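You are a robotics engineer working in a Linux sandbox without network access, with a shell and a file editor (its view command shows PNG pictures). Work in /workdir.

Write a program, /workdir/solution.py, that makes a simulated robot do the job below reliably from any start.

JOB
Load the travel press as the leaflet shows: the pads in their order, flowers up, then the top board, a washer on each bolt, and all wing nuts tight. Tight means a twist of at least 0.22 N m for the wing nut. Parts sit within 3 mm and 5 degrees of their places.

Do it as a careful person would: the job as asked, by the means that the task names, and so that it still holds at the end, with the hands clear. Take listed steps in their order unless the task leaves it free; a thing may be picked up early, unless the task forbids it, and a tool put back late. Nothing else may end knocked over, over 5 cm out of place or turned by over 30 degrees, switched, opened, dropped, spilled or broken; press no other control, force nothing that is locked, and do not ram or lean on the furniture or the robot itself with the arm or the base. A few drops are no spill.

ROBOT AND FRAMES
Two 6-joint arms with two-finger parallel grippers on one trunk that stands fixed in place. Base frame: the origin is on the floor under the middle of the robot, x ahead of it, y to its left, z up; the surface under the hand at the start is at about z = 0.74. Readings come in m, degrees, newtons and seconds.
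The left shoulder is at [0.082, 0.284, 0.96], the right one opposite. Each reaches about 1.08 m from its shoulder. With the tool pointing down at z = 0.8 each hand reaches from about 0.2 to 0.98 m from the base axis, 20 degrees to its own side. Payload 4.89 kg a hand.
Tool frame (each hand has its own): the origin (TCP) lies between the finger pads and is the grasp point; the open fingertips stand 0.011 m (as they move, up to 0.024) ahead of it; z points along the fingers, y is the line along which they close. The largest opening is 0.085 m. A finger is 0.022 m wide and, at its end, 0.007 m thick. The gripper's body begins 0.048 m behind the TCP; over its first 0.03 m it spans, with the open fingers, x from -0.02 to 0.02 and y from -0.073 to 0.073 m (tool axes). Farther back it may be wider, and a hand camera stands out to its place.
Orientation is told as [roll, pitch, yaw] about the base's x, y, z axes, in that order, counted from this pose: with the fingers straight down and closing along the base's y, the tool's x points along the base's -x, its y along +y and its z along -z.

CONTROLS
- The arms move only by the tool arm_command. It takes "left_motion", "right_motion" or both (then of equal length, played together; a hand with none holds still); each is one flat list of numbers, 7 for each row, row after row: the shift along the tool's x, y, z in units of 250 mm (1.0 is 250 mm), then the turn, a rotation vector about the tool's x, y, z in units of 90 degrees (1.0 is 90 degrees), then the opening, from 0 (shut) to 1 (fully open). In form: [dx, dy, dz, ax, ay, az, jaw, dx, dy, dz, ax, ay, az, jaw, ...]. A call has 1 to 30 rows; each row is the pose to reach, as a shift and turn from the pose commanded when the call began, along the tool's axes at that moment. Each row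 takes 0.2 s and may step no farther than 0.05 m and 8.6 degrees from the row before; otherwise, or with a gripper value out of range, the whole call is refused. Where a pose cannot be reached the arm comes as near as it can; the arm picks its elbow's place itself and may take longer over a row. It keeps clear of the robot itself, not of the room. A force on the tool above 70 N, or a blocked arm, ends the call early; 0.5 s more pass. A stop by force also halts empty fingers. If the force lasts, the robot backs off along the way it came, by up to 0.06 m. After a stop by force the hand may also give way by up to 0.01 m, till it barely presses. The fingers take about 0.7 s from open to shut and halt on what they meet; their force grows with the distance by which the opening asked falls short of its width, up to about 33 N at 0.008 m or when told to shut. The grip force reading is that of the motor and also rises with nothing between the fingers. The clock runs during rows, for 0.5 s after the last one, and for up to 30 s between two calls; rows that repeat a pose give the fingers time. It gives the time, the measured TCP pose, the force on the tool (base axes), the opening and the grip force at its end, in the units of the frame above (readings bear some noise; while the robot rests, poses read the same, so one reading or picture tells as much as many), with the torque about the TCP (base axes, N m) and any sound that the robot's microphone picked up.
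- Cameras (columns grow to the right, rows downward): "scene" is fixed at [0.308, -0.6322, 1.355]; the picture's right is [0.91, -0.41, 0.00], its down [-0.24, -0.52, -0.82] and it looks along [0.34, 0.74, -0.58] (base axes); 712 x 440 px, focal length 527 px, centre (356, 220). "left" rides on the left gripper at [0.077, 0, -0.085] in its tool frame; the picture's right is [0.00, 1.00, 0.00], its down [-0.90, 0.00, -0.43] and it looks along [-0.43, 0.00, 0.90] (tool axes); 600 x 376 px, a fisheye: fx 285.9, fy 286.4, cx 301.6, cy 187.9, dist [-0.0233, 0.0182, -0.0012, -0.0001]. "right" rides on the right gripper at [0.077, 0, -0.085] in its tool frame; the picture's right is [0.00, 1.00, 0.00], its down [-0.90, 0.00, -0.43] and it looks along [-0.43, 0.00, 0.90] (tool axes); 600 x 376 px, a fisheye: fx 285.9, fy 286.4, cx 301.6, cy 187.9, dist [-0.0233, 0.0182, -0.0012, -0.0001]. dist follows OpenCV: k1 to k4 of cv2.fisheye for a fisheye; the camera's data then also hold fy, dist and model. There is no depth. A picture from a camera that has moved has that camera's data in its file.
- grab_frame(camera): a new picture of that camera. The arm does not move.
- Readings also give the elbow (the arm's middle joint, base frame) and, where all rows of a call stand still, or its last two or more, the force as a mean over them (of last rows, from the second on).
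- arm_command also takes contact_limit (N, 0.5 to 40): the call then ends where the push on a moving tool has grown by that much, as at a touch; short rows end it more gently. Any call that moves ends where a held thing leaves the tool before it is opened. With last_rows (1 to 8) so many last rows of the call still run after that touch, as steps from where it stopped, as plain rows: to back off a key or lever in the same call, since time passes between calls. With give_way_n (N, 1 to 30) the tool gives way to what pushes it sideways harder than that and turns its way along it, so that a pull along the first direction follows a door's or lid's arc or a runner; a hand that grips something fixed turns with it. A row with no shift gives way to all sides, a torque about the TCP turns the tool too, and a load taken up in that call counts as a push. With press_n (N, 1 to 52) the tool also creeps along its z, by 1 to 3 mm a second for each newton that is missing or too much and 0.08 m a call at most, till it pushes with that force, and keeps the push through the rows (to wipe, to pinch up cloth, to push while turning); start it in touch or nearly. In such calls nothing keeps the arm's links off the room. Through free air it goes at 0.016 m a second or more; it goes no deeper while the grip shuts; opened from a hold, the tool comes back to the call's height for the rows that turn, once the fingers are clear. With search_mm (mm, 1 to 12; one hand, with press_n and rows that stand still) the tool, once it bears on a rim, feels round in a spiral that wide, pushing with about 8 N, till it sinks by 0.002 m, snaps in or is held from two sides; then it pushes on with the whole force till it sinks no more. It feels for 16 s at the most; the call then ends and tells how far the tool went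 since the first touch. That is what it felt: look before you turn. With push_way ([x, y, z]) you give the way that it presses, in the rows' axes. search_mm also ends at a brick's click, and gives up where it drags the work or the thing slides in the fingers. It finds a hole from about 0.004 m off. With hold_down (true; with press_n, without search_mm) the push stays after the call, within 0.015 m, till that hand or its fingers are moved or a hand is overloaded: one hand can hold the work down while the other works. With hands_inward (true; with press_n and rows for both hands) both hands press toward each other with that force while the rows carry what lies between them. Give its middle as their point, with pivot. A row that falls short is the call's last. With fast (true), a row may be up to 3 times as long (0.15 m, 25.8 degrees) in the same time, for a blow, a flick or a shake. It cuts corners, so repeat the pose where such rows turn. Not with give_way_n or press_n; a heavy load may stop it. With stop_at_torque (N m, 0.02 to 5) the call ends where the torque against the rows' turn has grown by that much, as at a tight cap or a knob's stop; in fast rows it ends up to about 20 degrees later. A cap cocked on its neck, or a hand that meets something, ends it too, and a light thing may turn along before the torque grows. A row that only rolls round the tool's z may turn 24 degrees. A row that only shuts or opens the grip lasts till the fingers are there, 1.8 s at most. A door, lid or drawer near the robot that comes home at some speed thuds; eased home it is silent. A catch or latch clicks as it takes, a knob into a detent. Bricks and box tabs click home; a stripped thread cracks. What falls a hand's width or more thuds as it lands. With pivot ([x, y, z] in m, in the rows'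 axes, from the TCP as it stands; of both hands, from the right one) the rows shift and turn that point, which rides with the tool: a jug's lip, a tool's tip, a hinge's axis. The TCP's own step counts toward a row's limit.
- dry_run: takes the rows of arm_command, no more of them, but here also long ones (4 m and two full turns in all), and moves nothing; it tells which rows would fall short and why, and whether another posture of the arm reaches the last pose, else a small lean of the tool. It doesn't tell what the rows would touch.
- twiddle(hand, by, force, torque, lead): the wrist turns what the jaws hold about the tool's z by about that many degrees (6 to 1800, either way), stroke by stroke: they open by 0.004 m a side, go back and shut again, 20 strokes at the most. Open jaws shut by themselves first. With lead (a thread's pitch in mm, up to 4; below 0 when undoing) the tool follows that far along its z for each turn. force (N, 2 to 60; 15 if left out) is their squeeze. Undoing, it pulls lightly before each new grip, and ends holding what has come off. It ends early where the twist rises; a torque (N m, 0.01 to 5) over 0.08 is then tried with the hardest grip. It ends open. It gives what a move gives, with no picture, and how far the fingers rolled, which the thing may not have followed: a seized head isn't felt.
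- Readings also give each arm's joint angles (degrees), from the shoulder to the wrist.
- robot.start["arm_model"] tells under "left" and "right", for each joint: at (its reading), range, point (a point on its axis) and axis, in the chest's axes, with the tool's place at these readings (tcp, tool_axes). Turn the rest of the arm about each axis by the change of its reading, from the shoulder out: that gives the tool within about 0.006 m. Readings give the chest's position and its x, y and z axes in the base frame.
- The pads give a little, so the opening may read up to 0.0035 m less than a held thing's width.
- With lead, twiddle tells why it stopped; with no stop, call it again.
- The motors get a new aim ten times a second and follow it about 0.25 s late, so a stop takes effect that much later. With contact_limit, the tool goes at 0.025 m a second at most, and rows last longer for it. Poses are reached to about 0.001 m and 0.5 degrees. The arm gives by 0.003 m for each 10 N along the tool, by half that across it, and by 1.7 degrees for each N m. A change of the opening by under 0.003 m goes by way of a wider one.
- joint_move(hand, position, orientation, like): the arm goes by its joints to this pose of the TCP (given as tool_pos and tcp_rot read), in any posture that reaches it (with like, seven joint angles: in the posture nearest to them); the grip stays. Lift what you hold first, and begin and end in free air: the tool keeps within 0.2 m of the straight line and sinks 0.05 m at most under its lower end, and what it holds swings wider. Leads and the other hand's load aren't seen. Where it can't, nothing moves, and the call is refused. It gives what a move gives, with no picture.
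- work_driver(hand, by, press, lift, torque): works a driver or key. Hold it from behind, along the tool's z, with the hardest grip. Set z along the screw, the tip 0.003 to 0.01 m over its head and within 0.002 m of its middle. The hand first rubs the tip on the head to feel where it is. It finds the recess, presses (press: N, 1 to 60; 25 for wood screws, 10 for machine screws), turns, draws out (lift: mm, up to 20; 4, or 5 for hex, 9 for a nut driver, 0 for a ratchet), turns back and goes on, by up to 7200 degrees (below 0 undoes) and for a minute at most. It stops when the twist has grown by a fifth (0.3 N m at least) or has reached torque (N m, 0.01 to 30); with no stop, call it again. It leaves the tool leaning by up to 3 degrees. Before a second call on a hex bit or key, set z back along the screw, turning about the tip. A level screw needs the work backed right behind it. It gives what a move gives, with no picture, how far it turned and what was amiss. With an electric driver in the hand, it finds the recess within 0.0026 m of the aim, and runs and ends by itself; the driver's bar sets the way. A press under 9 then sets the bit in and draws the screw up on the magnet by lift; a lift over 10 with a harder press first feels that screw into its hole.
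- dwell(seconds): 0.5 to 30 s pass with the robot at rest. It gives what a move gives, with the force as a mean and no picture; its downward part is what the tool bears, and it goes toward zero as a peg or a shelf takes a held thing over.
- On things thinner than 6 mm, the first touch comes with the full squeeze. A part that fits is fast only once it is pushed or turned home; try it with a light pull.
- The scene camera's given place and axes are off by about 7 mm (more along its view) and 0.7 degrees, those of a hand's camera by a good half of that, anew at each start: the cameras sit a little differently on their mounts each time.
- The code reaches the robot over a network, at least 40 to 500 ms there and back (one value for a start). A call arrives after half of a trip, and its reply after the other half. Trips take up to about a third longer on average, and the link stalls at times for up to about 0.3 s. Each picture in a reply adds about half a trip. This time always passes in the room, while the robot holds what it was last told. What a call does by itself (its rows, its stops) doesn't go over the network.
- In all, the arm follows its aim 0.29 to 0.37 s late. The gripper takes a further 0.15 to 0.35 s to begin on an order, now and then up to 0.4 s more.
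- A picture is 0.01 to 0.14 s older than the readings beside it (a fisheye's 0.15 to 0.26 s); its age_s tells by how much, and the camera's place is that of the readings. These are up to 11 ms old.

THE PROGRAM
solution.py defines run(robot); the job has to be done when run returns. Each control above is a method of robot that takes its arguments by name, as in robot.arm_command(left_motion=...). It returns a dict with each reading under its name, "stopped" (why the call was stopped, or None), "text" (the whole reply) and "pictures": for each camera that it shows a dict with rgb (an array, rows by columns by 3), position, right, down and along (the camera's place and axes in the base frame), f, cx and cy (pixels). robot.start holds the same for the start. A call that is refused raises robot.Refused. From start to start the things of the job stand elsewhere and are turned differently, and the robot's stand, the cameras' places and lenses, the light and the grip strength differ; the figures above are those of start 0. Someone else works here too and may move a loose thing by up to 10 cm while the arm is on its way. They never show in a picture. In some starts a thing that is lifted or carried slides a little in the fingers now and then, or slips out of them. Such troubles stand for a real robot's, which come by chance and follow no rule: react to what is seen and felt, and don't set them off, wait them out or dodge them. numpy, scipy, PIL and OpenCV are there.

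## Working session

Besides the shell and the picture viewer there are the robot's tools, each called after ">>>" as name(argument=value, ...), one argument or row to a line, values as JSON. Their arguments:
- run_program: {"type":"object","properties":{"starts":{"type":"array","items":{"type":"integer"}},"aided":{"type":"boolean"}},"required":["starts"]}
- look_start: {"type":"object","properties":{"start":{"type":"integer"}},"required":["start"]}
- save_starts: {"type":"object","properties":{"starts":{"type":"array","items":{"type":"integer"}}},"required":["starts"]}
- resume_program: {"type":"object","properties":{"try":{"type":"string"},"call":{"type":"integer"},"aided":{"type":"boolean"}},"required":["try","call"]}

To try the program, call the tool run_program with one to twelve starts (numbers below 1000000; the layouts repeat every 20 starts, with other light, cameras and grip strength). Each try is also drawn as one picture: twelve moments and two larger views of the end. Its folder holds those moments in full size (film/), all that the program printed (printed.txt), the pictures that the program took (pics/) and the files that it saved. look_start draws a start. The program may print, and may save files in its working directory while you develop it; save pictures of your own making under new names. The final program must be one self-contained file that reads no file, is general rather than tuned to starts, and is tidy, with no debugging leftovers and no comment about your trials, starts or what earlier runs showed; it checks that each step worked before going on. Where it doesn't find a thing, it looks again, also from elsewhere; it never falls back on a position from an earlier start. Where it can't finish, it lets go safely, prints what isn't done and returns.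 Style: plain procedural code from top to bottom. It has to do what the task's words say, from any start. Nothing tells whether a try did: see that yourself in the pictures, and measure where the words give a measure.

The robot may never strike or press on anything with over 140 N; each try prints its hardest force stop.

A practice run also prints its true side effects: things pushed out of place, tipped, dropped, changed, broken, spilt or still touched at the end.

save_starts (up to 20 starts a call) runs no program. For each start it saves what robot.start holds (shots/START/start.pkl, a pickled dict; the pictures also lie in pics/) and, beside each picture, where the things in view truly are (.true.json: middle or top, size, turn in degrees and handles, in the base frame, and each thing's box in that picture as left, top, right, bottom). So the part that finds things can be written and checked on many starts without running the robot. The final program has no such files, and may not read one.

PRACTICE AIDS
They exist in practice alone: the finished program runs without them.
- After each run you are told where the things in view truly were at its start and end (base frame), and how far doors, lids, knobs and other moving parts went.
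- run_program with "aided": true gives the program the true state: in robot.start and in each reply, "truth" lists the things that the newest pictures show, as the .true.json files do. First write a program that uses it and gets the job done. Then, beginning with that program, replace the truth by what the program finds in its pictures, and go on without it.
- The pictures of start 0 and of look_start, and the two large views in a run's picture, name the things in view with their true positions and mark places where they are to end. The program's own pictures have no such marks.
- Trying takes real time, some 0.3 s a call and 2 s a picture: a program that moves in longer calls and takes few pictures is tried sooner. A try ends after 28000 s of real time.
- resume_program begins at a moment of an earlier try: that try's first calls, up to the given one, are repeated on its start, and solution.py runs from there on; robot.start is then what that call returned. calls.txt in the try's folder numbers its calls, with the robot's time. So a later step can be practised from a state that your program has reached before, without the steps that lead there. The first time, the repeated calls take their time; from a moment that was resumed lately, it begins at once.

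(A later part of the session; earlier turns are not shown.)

```bash
cd /workdir && cat src/h_parts.py src/y_run.py src/z_dev.py
```

```text
# ---------------------------------------------------------------- the top board and the washers

def upright(point, yaw):
    return np.array(point, float), rz(yaw) @ DOWN


def strain(hand, pose):
    """How far a pose turns the last joint from its middle."""
    return abs(lean_and_yaw(hand, pose)[3] - posture(hand, pose)[2])


def first_allowed(choices):
    """The first (hand, pose, later pose) that the robot itself finds in reach."""
    for hand, pose, later in itertools.islice(choices, 25):
        if allowed(hand, way_to(hand, pose)) and allowed(hand, way_to(hand, later)):
            return hand, pose, later
    raise Mishap("no hand finds room to take it")


def come_down(hand, pose, jaw, to_floor=False):
    """Bring the open fingers down round a part, to a pose or on from there till they touch."""
    travel(hand, raised(pose, 0.024), jaw, 0.12)
    centre(hand, pose[0])
    touched = sink(hand, 0.024 - 0.004 * to_floor, 0.004, 4)
    if to_floor and not touched:
        centre(hand, pose[0])
        touched = sink(hand, 0.008, 0.0012)
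    if touched and measured(hand)[0][2] > pose[0][2] + 0.003:
        raise Mishap("the fingers met something on the way down")
    if not to_floor:
        centre(hand, pose[0], (1, 1, not touched))


def pick_up(hand, pose, jaw, width, to_floor=False):
    """Take a part at a tool pose and lift it clear. Gives the pose at which the fingers shut."""
    come_down(hand, pose, jaw, to_floor)
    grasp(hand, width)
    shut = measured(hand)
    arms[hand]["way back"] = [shut, (None, None, jaw)]
    shift(hand, UP * 0.03, step=0.01)
    return shut


def hover(hand, pose):
    """Bring a part to a pose just over the bolts."""
    travel(hand, raised(pose, 0.016), height=0.115)
    centre(hand, pose[0])
    if sink(hand, 0.016, 0.004):
        raise Mishap("it met something over the press")


def seat(hand, aim, depth, enough, spacing, pecks=12):
    """Lower the held part over a bolt, feeling round for it; at the aim the part would just touch the bolt."""
    centre(hand, aim)
    trim = (arms[hand]["pose"][0] - aim) * [1, 1, 0]
    for number in range(pecks):
        goal = aim + rz(137.5 * number)[:, 0] * spacing * np.sqrt(max(0, number - 1))
        if number:
            hop(hand, goal + trim)
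        sink(hand, arms[hand]["pose"][0][2] - aim[2] + depth, 0.0012)
        if measured(hand)[0][2] < aim[2] - enough:
            arms[hand]["way back"] = []
            return
        trim += 0.4 * (goal - measured(hand)[0]) * [1, 1, 0]
    raise Mishap("it does not go over the bolt")


def hop(hand, point):
    """Rise a little and move over a point."""
    above = [0, 0, max(point[2], measured(hand)[0][2]) + 0.0025]
    play(hand, rows_along(hand, [(spot * [1, 1, 0] + above, None, None) for spot in (arms[hand]["pose"][0], point)], 0.003))


def measure_top(hand, within):
    """The pose of the top board in the fingers, told by its holes in the hand's own camera."""
    view, tool = picture(hand), measured(hand)
    holes = joined([placed((np.array([*corner, 0]) * BOLT_SPAN, np.eye(3)), circle(0.005, 24)) for corner in CORNERS])
    best = None, 0
    for aside, tilt in itertools.product((0, 0.005, -0.005), (0, 6, -6, 12, -12)):
        if best[1] < 0.8:
            guess = chain(tool, (within[0] + [aside, 0, 0], ry(tilt) @ within[1]))
            best = max(best, fit_shape([view], lambda toward: holes, guess, [0.001, 0.003, 0.003, 4, 0.3, 0.5], (10, 5, 3, 2)),
                       key=lambda each: each[1])
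    log("top in hand", brief(relative(chain(tool, within), best[0])), best[1])
    if best[1] < 0.55:
        raise Mishap("its holes do not show")
    return relative(tool, best[0])


def fit_top(face):
    """Take the top board by its handle and lower it over the bolts."""
    reach = 0.003 + tip(0)

    def choices():
        for turn, hand, side in itertools.product((0, 180, 90, -90), hands_for(face[0]), (90, -90)):
            pose = chain(face, upright(UP * reach, -SIDE[hand] * side))
            later = upright(flat(kit["press"], PRESS_HEIGHT + reach)[0], kit["press"][2] + turn - SIDE[hand] * side)
            if clearance(hand, pose, 0.04, ("top", "handle")) > 0 and reachable(hand, later):
                yield hand, pose, later

    def aim():
        return chain(flat(kit["press"] + [0, 0, turn], BOLT_HEIGHT + TOP_THICK), inverse(within))

    hand, pose, later = first_allowed(choices())
    within = relative(pick_up(hand, pose, 0.04, 2 * HANDLE_HALF[0]), face)
    turn = round(wrap(bearing(chain(later, within)[1][:, 0]) - kit["press"][2]) / 90) * 90
    shift(hand, UP * 0.05, step=0.02)
    locate_press([OTHER[hand]])
    travel(hand, raised(aim(), 0.021), height=0.115)
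    within = measure_top(hand, within)
    move(hand, *raised(aim(), 0.021), step=0.004, turn=3)
    sink(hand, 0.016, 0.004)
    seat(hand, aim()[0], 0.008, 0.005, 0.0006)
    sink(hand, 0.022, 0.003, 6)
    if measured(hand)[0][2] > aim()[0][2] - (BOLT_HEIGHT - kit["stack"]) + 0.004:
        play(hand, [(*arms[hand]["pose"], 0.0)] * 10, press_n=8)
    release(hand, 0.02)
    shift(hand, UP * 0.04)


def lay_top():
    face = locate_sheet("top")
    if not in_press(face, TOP_THICK):
        fit_top(face)
    check_layer("top", TOP_THICK)


def locate_bolts(hand):
    return locate_press([hand, OTHER[hand]], height=0.22, facing=kit["press"][2])


def feel_bolt(hand, corner, yaw, shape, within, thickness):
    """The TCP's position at which a held washer or nut is right over a bolt and just touches it.

    The part may have slid in the fingers. A touch of its rim on the bolt tells its height, and the camera the rest.
    """
    rot = upright(within, yaw)[1]
    aim = bolt_top(corner) + UP * thickness / 2 - rot @ within
    hover(hand, (aim + rot[:, 1] * 0.0065 + UP * 0.005, rot))
    if not sink(hand, 0.012, 0.0012):
        raise Mishap("the bolt is not where it was seen")
    view, tool = picture(hand), measured(hand)
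    expected = outer(tool, within + [0, 0, tool[0][2] - aim[2]])
    score, pose = match_shape([view], shape, [tool[1] @ ry(tilt) @ DOWN for tilt in (0, 6, -6)], expected, 0.006, 0.0003)[0]
    slid = inner((expected, tool[1]), pose[0])
    log("in hand", round(score, 2), slid, round(tool[0][2] - aim[2], 4), round(tilt_of(pose[1])), within)
    aim = np.array([*aim[:2], tool[0][2]]) - rot[:, 0] * slid[0] * (abs(slid[0]) > 0.0008 and abs(slid[1]) < 0.001)
    hop(hand, aim)
    return aim


def search_metal():
    """Look at the press, over the mat and round it for washers and nuts."""
    views = [locate_bolts("left")]
    note_metal(views + [overview(x, y, 0.31) for x, y in ((0.06, 0.28), (-0.1, 0.3), (-0.1, 0.05), (0.08, 0.05), (0.08, -0.2),
                                                         (-0.12, -0.2), (-0.1, -0.42), (0.08, -0.42))])


def locate_part(kind, see, least):
    """Find the next loose washer or nut, strike it from the list, and give its pose."""
    for search in (False, True):
        if search:
            search_metal()
        others = [spot for other in ("washers", "nuts") if other != kind and search for spot in kit[other]]
        for about in kit[kind] + others:
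            score, pose = see(look_round(about, 0.16 + max(floors(about))), about)
            for each in ("washers", "nuts") if score > least else (kind,):
                kit[each] = [spot for spot in kit[each] if spot is not about]
            if score > least:
                return pose
    raise Mishap(f"no more {kind} are in sight")


def grip_at(point, yaw, lean, low, width):
    """The tool pose whose fingers shut round a point, with their lowest corner at a height."""
    rot = rz(yaw) @ ry(lean) @ DOWN
    sine, cosine = abs(np.sin(np.radians(lean))), np.cos(np.radians(lean))
    inset = np.clip((point[2] - low) / (sine + cosine), 0.004, 0.011)
    along = (point[2] - low - inset * sine) / cosine
    return point - rot @ [(inset - 0.011) * np.sign(lean), 0, tip(width) - along], rot


def floor_under(pose):
    """The z of the surface on which a small part lies."""
    return kit["level"] + max([floor for floor in floors(pose[0], 0.003) if kit["level"] + floor < pose[0][2] + 0.002], default=-MAT_THICK)


def free_spots(hand):
    """Points on the mat with much room round them."""
    spots = [outer(flat(kit["mat"]), [x, SIDE[hand] * y, 0]) for y in np.arange(0.12, 0.38, 0.02)
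             for x in np.arange(-0.12, 0.1, 0.02)]
    return sorted(spots, key=lambda spot: 0.05 * length(spot[:2]) - min(0.06, gaps_to_things(spot + UP * 0.004)))


def put_aside(kind, part, choices, jaw, to_floor):
    """Take a part in the first allowed way and set it down at that way's later pose."""
    hand, pose, later = first_allowed(choices)
    log("aside", hand, brief(pose), brief(later))
    within = relative(pick_up(hand, pose, jaw(pose), None, to_floor), part)
    travel(hand, raised(later, 0.02))
    sink(hand, 0.022, 0.002)
    kit[kind].insert(0, outer(measured(hand), within[0]))
    release(hand, 0.016)
    shift(hand, UP * 0.04, step=0.01)


def lay_washer(corner):
    jaw = 2 * WASHER_RADIUS + 0.012

    def choices():
        turns = (0, 180, 15, -15) + (30, -30, 60, -60, 90) * bool(fallen)
        yaws = np.add(bearing(washer[1][:, 2]), turns[:2]) if leaning else np.add(kit["mat"][2], turns)
        for room, hand, yaw, aside in itertools.product((0.001, -0.004, -0.02), hands_for(washer[0]), yaws, (0, 0.007, -0.007)):
            position, rot = grip_at(washer[0], yaw, 0, floor + 0.0005 if fallen else washer[0][2] - 0.004, 2 * WASHER_RADIUS)
            pose = position + rot[:, 0] * aside * fallen, rot
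            if clearance(hand, pose, jaw, ("press",) if fallen else ("strip",)) > room:
                if leaning:
                    yield hand, pose, (pose[0] + free_spots(hand)[0] - [*washer[0][:2], floor], rot)
                else:
                    yield hand, pose, upright(bolt_top(corner) + UP * 0.02, kit["press"][2])

    for _ in range(3):
        washer = locate_part("washers", see_washer, 0.5)
        floor, leaning = floor_under(washer), tilt_of(washer[1]) > 12
        fallen = leaning or washer[0][2] < floor + 0.005
        if not leaning:
            break
        put_aside("washers", washer, choices(), lambda pose: jaw, True)
    else:
        raise Mishap("the washer does not lie flat")
    hand, pose, _ = first_allowed(choices())
    within = inner(pick_up(hand, pose, jaw, 2 * WASHER_RADIUS, fallen), washer[0]) * [1, 0, 1]
    seat(hand, feel_bolt(hand, corner, kit["press"][2], washer_edges, within, WASHER_THICK), 0.008, 0.004, 0.0005)
    release(hand)
    view = locate_bolts(hand)
    score = rings(view, bolt_top(corner) + UP * (PRESS_HEIGHT + 0.001 - BOLT_HEIGHT), 0.002)[0][0]
    log("washer on", score)
    if score < 0.42:
        raise Mishap("the washer is not on its bolt")
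    kit["washered"].append(corner)
    see_press(view)


# ---------------------------------------------------------------- the wing nuts

def stand_nut(nut):
    """Move a nut that lies, leans or is hard to get at to a free spot, and set it upright if there is room to."""
    lying, floor, wings = tilt_of(nut[1]) > 50, floor_under(nut), bearing(nut[1][:, 1])
    low = floor + (0.0005 if lying else 0.003)
    tips = outer(nut, [0, 0, 0.005]) - UP * abs(nut[1][2, 1]) * NUT_SPAN / 2

    def righting():
        for hand, lean, flip in itertools.product(hands_for(nut[0]), (0, 15, -15, 25, -25, 40, -40), (90, -90)):
            pose = grip_at(tips, wings + flip, lean, low, NUT_SPAN)
            within = relative(pose, nut)
            needed = np.degrees(np.arctan2(within[1][0, 2], -within[1][2, 2]))
            if abs(needed) > 84 or clearance(hand, pose, NUT_SPAN + 0.01, ("press",) * (floor > kit["level"] + 0.03)) < 0.001:
                continue
            rots = [rz(yaw) @ ry(np.clip(needed, -65, 65)) @ DOWN for yaw in (0, 45, -45, 90, -90, 135, -135)]
            laters = ((spot + UP * NUT_HEIGHT / 2 - rot @ within[0], rot) for spot in free_spots(hand)[:4] for rot in rots)
            laters = (later for later in laters if clearance(hand, raised(later, 0.007), NUT_SPAN + 0.016) > 0.005)
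            yield from ((hand, pose, later) for later in itertools.islice(laters, 2))

    def shifting():
        for room, hand, lean, lowest, turn, aside in itertools.product(
                (0.001, -0.005), hands_for(nut[0]), (0, -25, 25), (low, max(low, kit["level"] + 0.001)), (0, 180, 90, -90), (0, 0.005, -0.005)):
            position, rot = grip_at(tips if turn % 180 else nut[0], wings + turn, lean, lowest, NUT_HEIGHT)
            pose = position + rot[:, 0] * aside * (not lean), rot
            if clearance(hand, pose, jaw(pose)) > room:
                yield hand, pose, (pose[0] + free_spots(hand)[0] - [*nut[0][:2], floor], rot)

    def jaw(pose):
        return 0.01 + (NUT_SPAN if abs(pose[1][:, 1] @ nut[1][:, 1]) > 0.7 else NUT_HEIGHT)

    put_aside("nuts", nut, itertools.chain(itertools.islice(righting(), 10), shifting()), jaw, lying)


def rolling(row, angle, pace=23):
    """Rows that roll the tool about its own axis, clockwise from above."""
    count = int(np.ceil(abs(angle) / pace))
    return [(row[0], row[1] @ rz(angle * (step + 1) / count), row[2]) for step in range(count)]


def turn_nut(hand, angle, pace, **options):
    return play(hand, rolling((*arms[hand]["pose"], 0.0), angle, pace), **options)


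def take_anew(hand, width):
    """Let a nut go, roll back by half a turn and shut the fingers on it again."""
    arms[hand]["load"] = None
    rows = [(*arms[hand]["pose"], NUT_SPAN + 0.011)]
    rows += rolling(rows[0], -179.9)
    play(hand, rows + [rows[-1], (*rows[-1][:2], 0.0)])
    arms[hand]["load"] = width
    if not holds(hand):
        release(hand)
        raise Mishap("the fingers lost the nut's wings")


def take_nut():
    """Lift the next nut by its wing tips, after standing it up if need be. Gives the hand and the nut's place in it."""
    for _ in range(5):
        nut = locate_part("nuts", see_nut, 0.38)
        floor = floor_under(nut)
        grips = [grip_at(nut[0], bearing(nut[1][:, 1]) + flip, 0, floor + low, NUT_SPAN) for low in (0.006, 0.0105) for flip in (90, -90)]
        for hand in hands_for(nut[0]) if tilt_of(nut[1]) < 8 else []:
            for pose in sorted(grips, key=lambda pose: pose[0][2] + 1e-5 * strain(hand, pose)):
                if clearance(hand, pose, NUT_SPAN + 0.01) > 0 and allowed(hand, way_to(hand, pose)):
                    shut = pick_up(hand, pose, NUT_SPAN + 0.01, NUT_SPAN)
                    return hand, inner(shut, [*nut[0][:2], floor + NUT_HEIGHT / 2]) * [1, 0, 1]
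        stand_nut(nut)
    raise Mishap("the nut does not stand up")


def start_nut(corner):
    hand, within = take_nut()
    yaw = posture(hand, upright(bolt_top(corner), 0))[2] + 140
    seat(hand, feel_bolt(hand, corner, yaw, nut_edges, within, NUT_HEIGHT), 0.004, 0.0011, 0.0008, 5)
    for _ in range(2):
        lower = (*raised(arms[hand]["pose"], -PITCH / 2), 0.0)
        play(hand, [lower] + rolling(lower, 130, 15))
    for _ in range(8):
        take_anew(hand, NUT_SPAN)
        lower = (*raised(arms[hand]["pose"], -PITCH / 2), 0.0)
        play(hand, [lower] + rolling(lower, 179.9))
    release(hand)
    shift(hand, UP * 0.025, step=0.012)
    see_nut_on_bolt(hand, corner)
    locate_bolts(hand)


def see_nut_on_bolt(hand, corner):
    about = bolt_top(corner) + UP * 0.002
    for facing in (40, 0, 80):
        view = look_near([hand], about, BOLT_HEIGHT + 0.16, facing=-SIDE[hand] * facing)
        score, pose = match_shape([view], nut_edges, [rz(yaw) for yaw in range(0, 180, 3)], about, 0.02, 0.0005)[0]
        log("nut on", score, pose[0] - about)
        if score > 0.36:
            return fit_shape([view], nut_edges, pose, [0.002, 0.002, 1e-6, 1, 1, 4])[0]
    raise Mishap("the nut is not on its bolt")


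def brace_press(hand):
    """Set a hand's shut fingers against a corner of the base, so that it cannot turn with the other hand's nuts."""
    side, press = SIDE[hand], flat(kit["press"])
    outward, pieces = press[1][:, 0] * side, gripper_pieces(0)
    working = [upright(bolt_top((x, -side)) + UP * 0.02, yaw) for x in (1, -1) for yaw in (-90, 0, 90)]

    def choices():
        for (lean, roll), swing in itertools.product(((48, 90), (48, -90), (36, 0), (30, 0)), (45, 60, 75)):
            rot = rz(kit["press"][2] - 90 * side - swing) @ ry(-lean) @ rz(roll * side) @ DOWN
            tips = np.concatenate(pieces[0:4:3]) @ rot.T
            spot = outer(press, [side * BOARD_HALF, side * BOLT_SPAN, 0.002 - tips[:, 2].min()])
            pose = spot - tips[np.argmin(tips @ outward)] * [1, 1, 0] + outward * 0.007, rot
            if clearance(hand, pose, 0) > 0.004 and all(hands_apart(hand, pose, other) > 0.125 for other in working):
                yield hand, pose, pose

    _, pose, _ = first_allowed(choices())
    travel(hand, raised(pose, 0.07), 0.0)
    centre(hand, pose[0])
    if sink(hand, 0.07, 0.005, 4) and measured(hand)[0][2] > pose[0][2] + 0.005:
        raise Mishap("the fingers met something beside the press")
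    arms[hand].update({"bracing": True, "way back": [(*pose, None)]})
    shift(hand, outward * -0.007, step=0.002)


def feels_tight(hand):
    """Turn a nut on in small steps while it resists, and tell whether it bore the twist that counts as tight."""
    for _ in range(25):
        turn_nut(hand, 1.8, 2)
        twist = rig[hand + "_ft_torque"][2]
        if not 0.1 < twist < TIGHT:
            return twist >= TIGHT
    raise Mishap("the press turns with the nut")


def tighten_nut(corner):
    hand = "left" if corner[1] > 0 else "right"
    if not busy(OTHER[hand]):
        let_go(hand)
        locate_press([hand, OTHER[hand]])
        brace_press(OTHER[hand])
    nut = see_nut_on_bolt(hand, corner)
    spot = flat([*nut[0][:2], 0], PRESS_HEIGHT + 0.004 + tip(0))[0]
    heading = posture(hand, upright(spot, 0))[2]
    come_down(hand, upright(spot, heading + 60 + wrap(bearing(nut[1][:, 1]) - heading - 60, 180)), 0.032)
    grasp(hand, 2 * BOSS_RADIUS)
    for _ in range(40):
        stroke = lean_and_yaw(hand, arms[hand]["pose"])[3] - heading + 70
        if stroke < 5:
            take_anew(hand, 2 * BOSS_RADIUS)
        elif turn_nut(hand, stroke, 12, stop_at_torque=0.18) and feels_tight(hand):
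            release(hand, 0.02)
            shift(hand, UP * 0.03, step=0.015)
            return
    raise Mishap("it does not get tight")


# ---------------------------------------------------------------- the job

def let_go(hand):
    """Put back what a hand holds, or else set it down, and draw the hand up."""
    way, bracing = arms[hand]["way back"], arms[hand]["bracing"]
    arms[hand].update({"way back": [], "bracing": False})
    if bracing:
        play(hand, rows_along(hand, way, 0.004))
    elif arms[hand]["load"] and way:
        travel(hand, raised(way[0], 0.02), height=0.21)
        sink(hand, 0.02, 0.003)
        arms[hand]["load"] = None
        play(hand, rows_along(hand, way[1:], 0.006))
    elif arms[hand]["load"]:
        sink(hand, arms[hand]["pose"][0][2] - kit["level"], 0.005)
        release(hand)
    if arms[hand]["pose"][0][2] < kit["level"] + 0.13:
        move(hand, flat([*arms[hand]["pose"][0][:2], 0], 0.135)[0], step=0.02)


def withdraw(hand):
    let_go(hand)
    if gap_between(arms[hand]["pose"], rest_pose(hand)) > 0.02:
        travel(hand, rest_pose(hand), OPEN)


def attempt(step, *arguments, tries=6):
    """Do a step, and after a mishap do it anew. Gives the last mishap if it never worked."""
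    for _ in range(tries):
        try:
            step(*arguments)
            return None
        except Mishap as mishap:
            reason = str(mishap)
            print(step.__name__, *arguments, "-", reason)
        for way_out, hand in itertools.product((let_go, withdraw), [*SIDE, *SIDE]):
            try:
                way_out(hand)
            except Mishap as mishap:
                print("letting go -", mishap)
        if step in (lay_washer, start_nut):
            kit.update(washers=[], nuts=[])
    return reason


def run(robot):
    rig.update(robot.start, robot=robot)
    kit["level"] = TABLE_ABOUT + MAT_THICK
    for hand in SIDE:
        arms[hand] = {"pose": measured(hand), "jaw": OPEN, "doubt": np.zeros(3), "lens": np.zeros(6),
                      "load": None, "way back": [], "bracing": False}
    steps = [("the survey", survey)] + [(f"the {name} pad", lay_pad, name) for name in PAD_ORDER]
    steps += [("the top board", lay_top)]
    for part, step in (("washer", lay_washer), ("nut", start_nut), ("tightening nut", tighten_nut)):
        steps += [(f"{part} {number + 1}", step, corner) for number, corner in enumerate(CORNERS)]
    for number, (_, *step) in enumerate(steps):
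        reason = attempt(*step)
        if reason:
            print(f"Not done ({reason}):", ", ".join(each[0] for each in steps[number:]))
            break
    for hand in SIDE:
        attempt(withdraw, hand)


# ---- dev
import pickle, sys, time, traceback, copy
np.set_printoptions(precision=4, suppress=True, linewidth=220)
LOG = open('log.txt', 'w'); DEV = dict(n=0, calls=0, seen=set())
def log(*a):
    LOG.write(' '.join(str(x) for x in a) + '\n'); LOG.flush()
def where():
    f = sys._getframe(2); out = []
    while f and f.f_code.co_name not in ('run', 'attempt'):
        if f.f_code.co_name not in ('play', 'move', 'shift', 'w', 'call'): out.append(f.f_code.co_name)
        f = f.f_back
    return '/'.join(out[::-1])
_call = call
def call(control, **a):
    r = _call(control, **a); DEV['calls'] += 1
    ch = []
    for t in r.get('truth') or []:
        if 'yaw' not in t: continue
        key = (t['name'], tuple(t['centre']), t['yaw'], t['tilt'])
        if key not in DEV['seen']:
            DEV['seen'].add(key); ch.append(f"{t['name'][:5] if 'press' not in t['name'] else t['name'][13:17]}{[round(x*1000) for x in t['centre']]}{t['yaw']:.0f},{t['tilt']}".replace(' ', ''))
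    w = where(); ch = '| ' + ' '.join(ch) if ch else ''
    if control == 'grab_frame':
        DEV['n'] += 1; c = a['camera']
        name = f"s{DEV['n']:03d}_{c}_{[x for x in w.split('/') if x not in ('picture','look','look_near','overview','<listcomp>','<genexpr>')][-1]}.pkl"
        pickle.dump(dict(pic=r['pictures'][c], cam=c, r={k: v for k, v in rig.items() if k not in ('pictures', 'robot', 'truth')}, truth=r.get('truth'), kit=kit, arms=arms), open(name, 'wb'))
        log(DEV['calls'], 'PIC', name, ch)
    elif control == 'dry_run':
        if 'short' in r['text']: log(DEV['calls'], 'DRY', w, r['text'][:230].replace('\n', ' '))
    elif control != 'dwell' or ch or 'picture' not in w:
        h = DEV['h'] = 'left' if 'left_motion' in a else 'right' if 'right_motion' in a else DEV.get('h', 'right')
        ex = [l[:110] for l in r['text'].split('\n') if not l.startswith(('time_s', 'left_', 'right_', 'chest', 'left joints allow', 'right joints allow'))]
        ex = ['TOUCH' if 'force on the tool changed by as much' in l else l for l in ex]
        log(DEV['calls'], r['time_s'], w, h[0], *[str(x).replace(' ', '') for x in ([round(x * 1000, 1) for x in r[h + '_tool_pos']], r[h + '_tcp_rot'], r[h + '_force'])], 'T', r[h + '_ft_torque'][2], 'o', round(r[h + '_opening'] * 1000, 1), r[h + '_gripper_force'], ('>> ' + ' ; '.join(ex)) if ex else '', ch)
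    return r
def brief(x):
    if isinstance(x, dict): return 'view' if 'rgb' in x else {k: brief(v) for k, v in x.items()}
    if isinstance(x, (list, tuple)): return [brief(v) for v in x]
    if isinstance(x, np.ndarray): return Rotation.from_matrix(x).as_euler('xyz', degrees=True).round(1).tolist() if x.shape == (3, 3) else x.round(4).tolist()
    return round(float(x), 4) if isinstance(x, (float, np.floating)) else x
def spy(name, after=None):
    if name not in globals(): return
    f = globals()[name]
    def w(*a, **k):
        t = time.process_time(); r = f(*a, **k)
        log('   =', name, brief(r), brief(after(*a)) if after else '', f'{time.process_time()-t:.1f}s'); return r
    w.__name__ = name; globals()[name] = w
for _n in 'choose_hold see_nut see_washer locate_sheet feel_bolt'.split(): spy(_n)
spy('calibrate', lambda h, v, s: arms[h]['lens']); spy('measure_hold', lambda v, h: [h['offset'], h['depth'], h['swing']])
spy('see_press', lambda v: kit['press']); spy('note_metal', lambda v: [kit['washers'], kit['nuts']])
_attempt = attempt
def attempt(step, *a, **k):
    DEV['step'] = DEV.get('step', 0) + 1
    if RESUME:
        st = DEV['st'] = DEV.get('st') or min(map(pickle.loads, RESUME), key=lambda st: abs(st.get('time', rig['time_s']) - rig['time_s']) + sum(gap_between(st['arms'][h]['pose'], measured(h)) for h in SIDE))
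        if DEV['step'] < st['step']: return None
        if DEV['step'] == st['step']: kit.update(st['kit']); arms.update(st['arms']); DEV['calls'] = st.get('calls', 0)
    if DEV['step'] > LAST: return None
    now = call('dwell', seconds=0.5)['time_s']
    log('STEP', DEV['step'], step.__name__, a[:1], 'call', DEV['calls'])
    pickle.dump(dict(step=DEV['step'], kit=kit, arms=arms, time=now, calls=DEV['calls']), open(f"step{DEV['step']:02d}.st", 'wb'))
    return _attempt(step, *a, **k)
_print = print
def print(*a): _print(*a); log('PRINT', *a)
```

```bash
cd /workdir && cat src/c_cam.py src/d_find.py
```

```text
# ---------------------------------------------------------------- pictures

def make_view(picture, hand=None):
    """A picture with its camera's data and a mask of what the own fingers leave free."""
    view = dict(picture, hand=hand, image=np.asarray(picture["rgb"], np.float32))
    view["given"] = (np.array(picture["position"], float),
                     np.array([picture["right"], picture["down"], picture["along"]], float).T)
    view["pose"] = view["given"]
    view["free"] = np.ones(view["image"].shape[:2], np.float32)
    if hand:
        view["given"] = chain(measured(hand), (LENS, ry(-25.5) @ rz(90)))
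        correct(view, arms[hand]["lens"])
        rows, columns = np.indices(view["free"].shape)
        view["free"][np.hypot(columns - view["cx"], rows - view["cy"]) > 1.02 * view["f"]] = 0
        for each in SIDE:
            for piece in gripper_pieces(opening(each))[:6 if each == hand else None]:
                points = outer(measured(each), piece)
                if inner(view["pose"], points)[:, 2].min() > 0:
                    cv2.fillConvexPoly(view["free"], cv2.convexHull(project(view, points).astype(np.int32)), 0)
    return view


def correct(view, lens):
    view["pose"] = outer(view["given"], lens[:3]), view["given"][1] @ turned(lens[3:6])


def project(view, points):
    local = inner(view["pose"], points)
    focal = np.array([view["f"], view.get("fy", view["f"])])
    if view.get("model") == "fisheye":
        off = length(local[..., :2]) + 1e-12
        angle = np.arctan2(off, local[..., 2])
        scale = angle * np.polyval([*view["dist"][::-1], 1], angle ** 2) / off
    else:
        scale = 1 / np.maximum(local[..., 2], 1e-3)
    return local[..., :2] * scale[..., None] * focal + [view["cx"], view["cy"]]


def sample(image, pixels):
    pixels = np.asarray(pixels, np.float32)
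    values = cv2.remap(image, pixels.reshape(len(pixels), -1, 2), None, cv2.INTER_LINEAR)
    return values.reshape(pixels.shape[:-1] + image.shape[2:])


def plan(view, pose, half, step, image=None):
    """The picture laid flat on a plane: values, what is seen, and each cell's point."""
    xs, ys = (np.arange(-round(h / step), round(h / step) + 1) * step for h in half)
    points = outer(pose, np.stack([*np.meshgrid(xs, ys), np.zeros((len(ys), len(xs)))], axis=-1))
    pixels = project(view, points)
    return sample(view["image"] if image is None else image, pixels), sample(view["free"], pixels) > 0.99, points


def brightness(image):
    return image @ np.float32([0.6, 0.25, 0.15])


def greenness(image):
    return (image[..., 1] - image[..., 0]) / (image[..., 1] + image[..., 0] + 10)


def is_mat(image):
    return (greenness(image) > 0.06) & (image[..., 1] > 1.03 * image[..., 2]) & (image[..., 1] > 20)


def find_edges(view, image, outline, reach):
    """The strongest step across an outline within reach pixels; in a grey image, a step down outward."""
    points, ways = outline
    pixels = project(view, points)
    along = unit(project(view, points + 0.0005 * ways) - pixels)
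    normals = np.stack([-along[:, 1], along[:, 0]], axis=1)
    shifts = np.arange(-reach - 1.5, reach + 1.6, 0.5)
    lines = pixels[:, None] + shifts[:, None] * normals[:, None]
    profile = sum(sample(image, lines + k * along[:, None]) for k in (-0.8, 0, 0.8)) / 3
    steps = profile[:, :-4] - profile[:, 4:]
    steps = length(steps) if steps.ndim == 3 else steps
    shifts = shifts[2:-2]
    best = 1 + np.argmax((steps * (1 - 0.3 * (shifts / reach) ** 2))[:, 1:-1], axis=1)
    before, peak, after = (steps[np.arange(len(best)), best + k] for k in (-1, 0, 1))
    shift = shifts[best] + np.clip(0.25 * (after - before) / np.maximum(2 * peak - before - after, 1e-6), -0.5, 0.5)
    seen = sample(view["free"], lines).min(axis=1) > 0.99
    clear = seen & (peak > 8) & (peak >= before) & (peak >= after)
    return pixels + shift[:, None] * normals, normals, clear, seen


def fit(views, images, model, guess, doubt, reaches=(6, 3, 2)):
    """Adjust numbers till the outline model(numbers, view) lies on edges in the images.

    Gives the numbers and the share of the visible outline that lies on an edge.
    """
    guess, doubt = np.array(guess, float), np.array(doubt, float)
    change = np.zeros(len(guess))
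    for reach in reaches:
        found = [find_edges(view, image, model(guess + change * doubt, view), reach)
                 for view, image in zip(views, images)]
        pixels, normals, clear, seen = joined(found)

        def gaps(change):
            drawn = [project(view, model(guess + change * doubt, view)[0]) for view in views]
            return np.concatenate([((np.concatenate(drawn) - pixels) * normals).sum(axis=1)[clear], 0.3 * change])

        change = least_squares(gaps, change, loss="soft_l1", f_scale=0.3, max_nfev=15).x
        change = least_squares(gaps, change, loss="cauchy", f_scale=0.25 * reach, max_nfev=15).x
    good = (np.abs(gaps(change)[:clear.sum()]) < 1.0).sum()
    return guess + change * doubt, good / max(seen.sum(), 0.4 * len(seen))


def slopes(view, pose, half, step, image=None):
    """The slopes of a picture laid flat, as complex numbers, and each cell's point."""
    values, seen, points = plan(view, pose, half, step, image)
    slope = (cv2.Sobel(values, -1, 1, 0) + 1j * cv2.Sobel(values, -1, 0, 1)) / 8
    slope[cv2.erode(seen.astype(np.uint8), np.ones((3, 3))) == 0] = 0
    return slope, points


def correlate(field, cells, weights):
    """For each cell of a complex field, how well the cells round it agree with weights."""
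    cells = np.round(cells).astype(int)
    size = np.abs(cells).max()
    kernel = np.zeros((2 * size + 1, 2 * size + 1), np.complex64)
    np.add.at(kernel, (cells[:, 1] + size, cells[:, 0] + size), weights / np.abs(weights).sum())
    return sum(cv2.filter2D(np.float32(part(field)), -1, np.float32(part(kernel)), borderType=cv2.BORDER_CONSTANT)
               for part in (np.real, np.imag))


def peaks(scores, count, apart):
    """The best cells of a stack of score maps, as (score, map's number, cell)."""
    best, found = np.max(scores, axis=0).astype(np.float32), []
    for _ in range(count):
        cell = np.unravel_index(np.argmax(best), best.shape)
        found.append((float(best[cell]), int(np.argmax([score[cell] for score in scores])), cell))
        cv2.circle(best, (int(cell[1]), int(cell[0])), int(apart), -1e9, -1)
    return found


# ---------------------------------------------------------------- finding things in pictures

def find_mat(views, step=0.005):
    """The place of the green mat, its x away from the robot, and the share of it that shows."""
    evidence = 0
    for view in views:
        values, seen, points = plan(view, flat((0.65, 0, 0)), (0.65, 1.0), step)
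        grey = np.ptp(values, axis=-1) < 0.12 * values.max(axis=-1)
        evidence = evidence + seen * (is_mat(values) - 0.15 * grey - 0.02)
    evidence, yaws, scores = np.float32(np.clip(evidence, -0.2, 1)), np.arange(-90, 90, 1.5), []
    size = int(length(MAT_HALF) / step) + 1
    for yaw in yaws:
        corners = cv2.boxPoints(((size, size), tuple(2 * half / step for half in MAT_HALF), yaw))
        kernel = cv2.fillConvexPoly(np.zeros((2 * size + 1,) * 2, np.float32), np.int32(np.round(corners)), 1)
        scores.append(cv2.filter2D(evidence, -1, kernel / kernel.sum(), borderType=cv2.BORDER_CONSTANT))
    share, which, cell = peaks(scores, 1, 1)[0]
    away = bearing(points[cell])
    return np.array([*points[cell][:2], away + wrap(yaws[which] - away, 180)]), share


def find_sheets(view, outline, plane, half, count, step=0.002):
    """Places on a plane where the outline of a pad or a board encloses a bright patch, as (score, place)."""
    slope, points = slopes(view, plane, (half + 0.1,) * 2, step, brightness(view["image"]))
    yaws, scores = np.arange(-45, 45, 2.5) + kit["mat"][2], []
    for yaw in yaws:
        spots, ways = placed((np.zeros(3), rz(yaw)), outline)
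        scores.append(correlate(slope / (np.abs(slope) + 5), spots[:, :2] / step, 1j * ways[:, 0] - ways[:, 1]))
        scores[-1][np.abs(points - plane[0]).max(axis=-1) > half] = -1
    return [(score, np.array([*points[cell][:2], yaws[which]])) for score, which, cell in peaks(scores, count, 0.06 / step)]


def sheet_name(view, face, pad):
    """Which pad or board has its face at a pose, told by its print, since glare can bleach its ground."""
    values, seen, points = plan(view, face, (0.058, 0.058), 0.002)
    radius = length(points - face[0])
    rim, middle = seen & (radius > 0.053) & (radius < 0.066), seen & (radius < 0.045)
    if rim.sum() < 100 or middle.sum() < 600:
        return None
    ground = np.median(values[rim], axis=0) + 1
    values = np.where(seen[..., None], values + 1, ground)
    dots, blots = (1 - (values / cv2.morphologyEx(values, cv2.MORPH_CLOSE, np.ones((size, size))))[middle] for size in (7, 21))
    marks = np.argsort(blots[:, 1])[-len(blots) // 8:]
    red, green, blue = values[middle][marks].mean(axis=0)
    darkness, redness = min(blots[marks, 1].mean(), 1 - green / ground[1]), 3 * (red - green) / (red + green + blue)
    if not pad:
        return "top" if darkness > 0.28 else "base"
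    if darkness > 0.25 and redness < -0.06:
        return "green"
    if darkness > 0.35 and redness > 0.17:
        return "yellow" if ground[2] < 0.94 * ground[1] else "blue"
    return "pink" if (dots[:, 2] - dots[:, 0] > 0.3).sum() > 3 else "white"


def sheet_edges(name, place, height, eye):
    """The top edges of a pad or board that stand against the ground as seen from an eye, in its own axes."""
    points, ways = PAD_EDGE if name in PAD_ORDER else BOARD_EDGE
    away = ((inner(flat(place, height), eye) - points) * np.cross(ways, UP)).sum(axis=1) < 0
    return points[away] - UP * (0 if name in PAD_ORDER else 0.001), ways[away]


def widened(view, outline, blur):
    """An outline as blur and glare widen it."""
    points, ways = outline
    return points + np.cross(ways, UP) * blur * length(points - view["pose"][0])[:, None], ways


def see_sheet(view, name, about, height, half, cover=None):
    """The place of a pad or board whose top is at a height, and how well it shows; or None.

    A cover is the name and the height of a pad that leaves only the board's corners bare.
    """
    for score, place in find_sheets(view, PAD_EDGE if name in PAD_ORDER else BOARD_EDGE, flat((*about[:2], 0), height), half, 6):
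        shown, shown_height = cover or (name, height)
        if score > (0.25 if cover else 0.42) and sheet_name(view, flat(place, shown_height), shown in PAD_ORDER) == shown:
            place[2] = about[2] + wrap(place[2] - about[2], 90)
            points, ways = sheet_edges(name, place, height, view["pose"][0])
            bare = np.abs(points[:, :2]).min(axis=1) >= (PAD_SIDE + 0.008 if cover else 0)
            numbers, share = fit([view], [brightness(view["image"])],
                                 lambda n, view: widened(view, placed(flat(n, height), (points[bare], ways[bare])), n[3]),
                                 [*place, 0.001], [0.003, 0.003, 2, 0.001])
            if share > (0.55 if cover or name in kit["laid"] else 0.76):
                return numbers[:3], score
    return None


def by_handle(view, face):
    """The top board's pose such that its dark handle lies along its y."""
    def shade(pose):
        values, _, _ = plan(view, chain(pose, (UP * HANDLE_HEIGHT, np.eye(3))), (0.004, 0.026), 0.002)
        return np.median(brightness(values))
    return min(face, (face[0], face[1] @ rz(90)), key=shade)


def round_edges(toward, radius, hole, height):
    """The edges of a ring or a pin on the z axis that show in a direction."""
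    rim, ways = circle(radius, int(radius * 5000) + 8)
    near, far = (height, 0) if toward[2] > 0 else (0, height)
    edges = [(rim + UP * near, ways)]
    if hole:
        edges.append((rim[::2] * hole / radius + UP * near, ways[::2]))
    if height * length(toward[:2]) > 0.002:
        edges.append((rim[rim @ toward > 0] + UP * far, ways[rim @ toward > 0]))
        line = np.linspace(0.1, 0.9, 7)[:, None] * UP * height
        edges += [(line + side * radius * unit(np.cross(UP, toward)), line * 0 + UP) for side in (1, -1)]
    return joined(edges)


def washer_edges(toward):
    points, ways = round_edges(toward, WASHER_RADIUS, WASHER_HOLE, WASHER_THICK)
    return points - UP * WASHER_THICK / 2, ways


def nut_edges(toward):
    """The edges of a wing nut that show in a direction; its wings lie along y, its middle at the origin."""
    edges = [round_edges(toward, BOSS_RADIUS, NUT_HOLE, BOSS_HEIGHT)]
    outward = np.cross(WING_EDGE[1], UP)
    for side, face in CORNERS:
        axes = np.array([[0, side, 0], [0, 0, 1], [0, 0, 0]])
        shows = (face * toward[0] > 0) | (outward @ axes @ toward > 0.3)
        edges.append((WING_EDGE[0][shows] @ axes + [face * WING_HALF, 0, 0], WING_EDGE[1][shows] @ axes))
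        edges.append((WING[3:6] @ axes[:2] + [face * WING_HALF / 2, 0, 0], np.tile([1.0, 0, 0], (3, 1))))
    points, ways = joined(edges)
    rays = points[:, None] + np.arange(0.001, 0.04, 0.001)[:, None] * toward
    radius = length(rays[..., :2])
    in_boss = (radius < BOSS_RADIUS - 2e-4) & (radius > NUT_HOLE + 2e-4) & (np.abs(rays[..., 2] / BOSS_HEIGHT - 0.5) < 0.48)
    profile = np.stack([np.abs(rays[..., 1]), rays[..., 2], 0 * radius], axis=-1)
    in_wing = (profile @ outward.T - (WING_EDGE[0] * outward).sum(axis=1)).max(axis=-1) < -2e-4
    shows = ~(in_boss | in_wing & (np.abs(rays[..., 0]) < WING_HALF - 2e-4)).any(axis=1) & (np.abs(ways @ toward) < 0.9)
    return points[shows] - UP * NUT_HEIGHT / 2, ways[shows]


def match_shape(views, shape, rots, about, half, step=0.0007, count=1):
    """Poses, level with a point and round it, at which a metal part's edges show best, as (score, pose)."""
    scores = 0
    for view in views:
        slope, points = slopes(view, (about, np.eye(3)), (half + max(0.03, 34 * step),) * 2, step)
        grain = (slope ** 2).sum(axis=-1)
        grain /= np.abs(grain) + 40
        toward, maps = unit(view["pose"][0] - about), []
        for rot in rots:
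            spots, ways = (part - part[:, 2:] * toward / toward[2] for part in placed((0, rot), shape(toward @ rot)))
            ways = unit(ways)
            maps.append(correlate(grain, spots[:, :2] / step, (1j * ways[:, 0] - ways[:, 1]) ** 2))
        scores = scores + np.array(maps) / len(views)
    scores[:, np.abs(points - about).max(axis=-1) > half] = -1
    return [(score, (points[cell], rots[which])) for score, which, cell in peaks(scores, count, 0.015 / step)]


def fit_shape(views, shape, pose, doubt, reaches=(3, 2, 1.5)):
    """Lay a metal part's edges on those in the pictures; the doubt is told in the part's own axes."""
    edges = {id(view): shape(unit(inner(pose, view["pose"][0]))) for view in views}

    def moved(numbers):
        return outer(pose, numbers[:3]), pose[1] @ turned(numbers[3:])

    numbers, share = fit(views, [view["image"] for view in views], lambda n, view: placed(moved(n), edges[id(view)]),
                         np.zeros(6), doubt, reaches)
    return moved(numbers), share


def see_shape(views, shape, about, guesses):
    """How well a loose part shows near a point, and its pose; each guess is some rotations and a height."""
    def refined(pose):
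        pose = fit_shape(views, shape, pose, [0.002] * 3 + [6] * 3)[0]
        return match_shape(views, shape, [pose[1]], pose[0], 1e-4)[0]

    found = [match_shape(views, shape, rots, flat([*about[:2], 0], height)[0], 0.018)[0] for rots, height in guesses]
    return max((refined(pose) for _, pose in sorted(found, key=lambda each: -each[0])[:3]), key=lambda each: each[0])


def see_fallen(views, name, about):
    """The pose of the face of a pad or the top board that lies or leans within 4 cm of a point; or None."""
    def edges(toward):
        return PAD_EDGE if name in PAD_ORDER else BOARD_EDGE

    leans = [np.eye(3)] + [turned(rz(way)[:, 0] * tilt) for way in range(0, 360, 45) for tilt in (12, 24, 36)]
    rots = [rz(kit["mat"][2]) @ lean @ rz(yaw) for lean in leans for yaw in range(-42, 45, 6)]
    found = [match_shape(views, edges, rots, flat([*about[:2], 0], height)[0], 0.04, 0.003)[0] for height in (0.012, 0.028, 0.044, 0.06)]
    found = [fit_shape(views, edges, pose, [0.004] * 3 + [6] * 3, (6, 4, 3, 2)) for score, pose in found if score > 0.4
             and any(sheet_name(view, pose, name in PAD_ORDER) == name for view in views)]
    face, share = max(found, key=lambda each: each[1], default=(None, 0))
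    log("fallen", name, brief(about), share)
    return face if share > 0.6 else None


def see_nut(views, about):
    standing = [rz(yaw) for yaw in range(0, 180, 4)]
    leaning = [rz(yaw) @ lean for yaw in range(0, 360, 10) for lean in (rx(20), rx(42), ry(25), ry(48))]
    lying = [rz(yaw) @ ry(92) @ rz(roll) for yaw in range(0, 360, 10) for roll in (-17, 17)]
    toppled = [rz(yaw) @ ry(118) for yaw in range(0, 360, 8)]
    ways = [(standing, NUT_HEIGHT / 2), (leaning, 0.0125), (lying, 0.0072), (toppled, 0.006)]
    return see_shape(views, nut_edges, about, [(rots, floor + height) for floor in floors(about) for rots, height in ways])


def metal_spots(view, count=14, step=0.0015):
    """Points on the table or the mat where something small, grey and jagged shows."""
    under = flat([*view["pose"][0][:2], 0], 0.004)
    half = 0.8 * (view["pose"][0][2] - under[0][2])
    slope, points = slopes(view, under, (half, half), step, view["image"].min(axis=-1))
    values, _, _ = plan(view, under, (half, half), step)
    gaudy = (np.ptp(values, axis=-1) > 0.25 * values.max(axis=-1)) & (values[..., 0] > values[..., 1])
    grain = slope ** 2 / (np.abs(slope) ** 2 + 60) * (cv2.dilate(np.uint8(gaudy), np.ones((5, 5))) == 0)
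    size, real, imaginary = (cv2.GaussianBlur(np.float32(part(grain)), (0, 0), 0.008 / step)
                             for part in (np.abs, np.real, np.imag))
    jagged = (size - np.hypot(real, imaginary)) * cv2.resize(np.float32(free_ground(view, points[::4, ::4])), size.shape)
    return [(score, points[cell]) for score, _, cell in peaks([jagged], count, 0.028 / step) if score > 0.02]


def see_washer(views, about):
    level = [([np.eye(3)], floor + WASHER_THICK / 2) for floor in floors(about) + [STRIP_HEIGHT]]
    leaning = [([rz(yaw) @ ry(28) for yaw in range(0, 360, 30)], floor + 0.0065) for floor in floors(about)]
    return see_shape(views, washer_edges, about, level + leaning)


def rings(view, about, half, count=1):
    """Where a washer's rim shows, level with a point and round it, as (score, middle)."""
    found = match_shape([view], lambda toward: circle(WASHER_RADIUS + 0.0002, 60), [np.eye(3)], about, half, 0.0008, count)
    return [(score, pose[0]) for score, pose in found]


def bolt_edges(toward):
    """The edges of a bolt's tapered end that show in a direction, with its top at the origin."""
    edges = [circle(0.003, 16)]
    if length(toward[:2]) > 0.2:
        line = np.linspace(-0.002, -0.009, 10)[:, None] * UP
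        edges += [(line + side * (0.0033 - 0.04 * line[:, 2:]) * unit(np.cross(UP, toward)), line * 0 + UP) for side in (1, -1)]
    return joined(edges)
```

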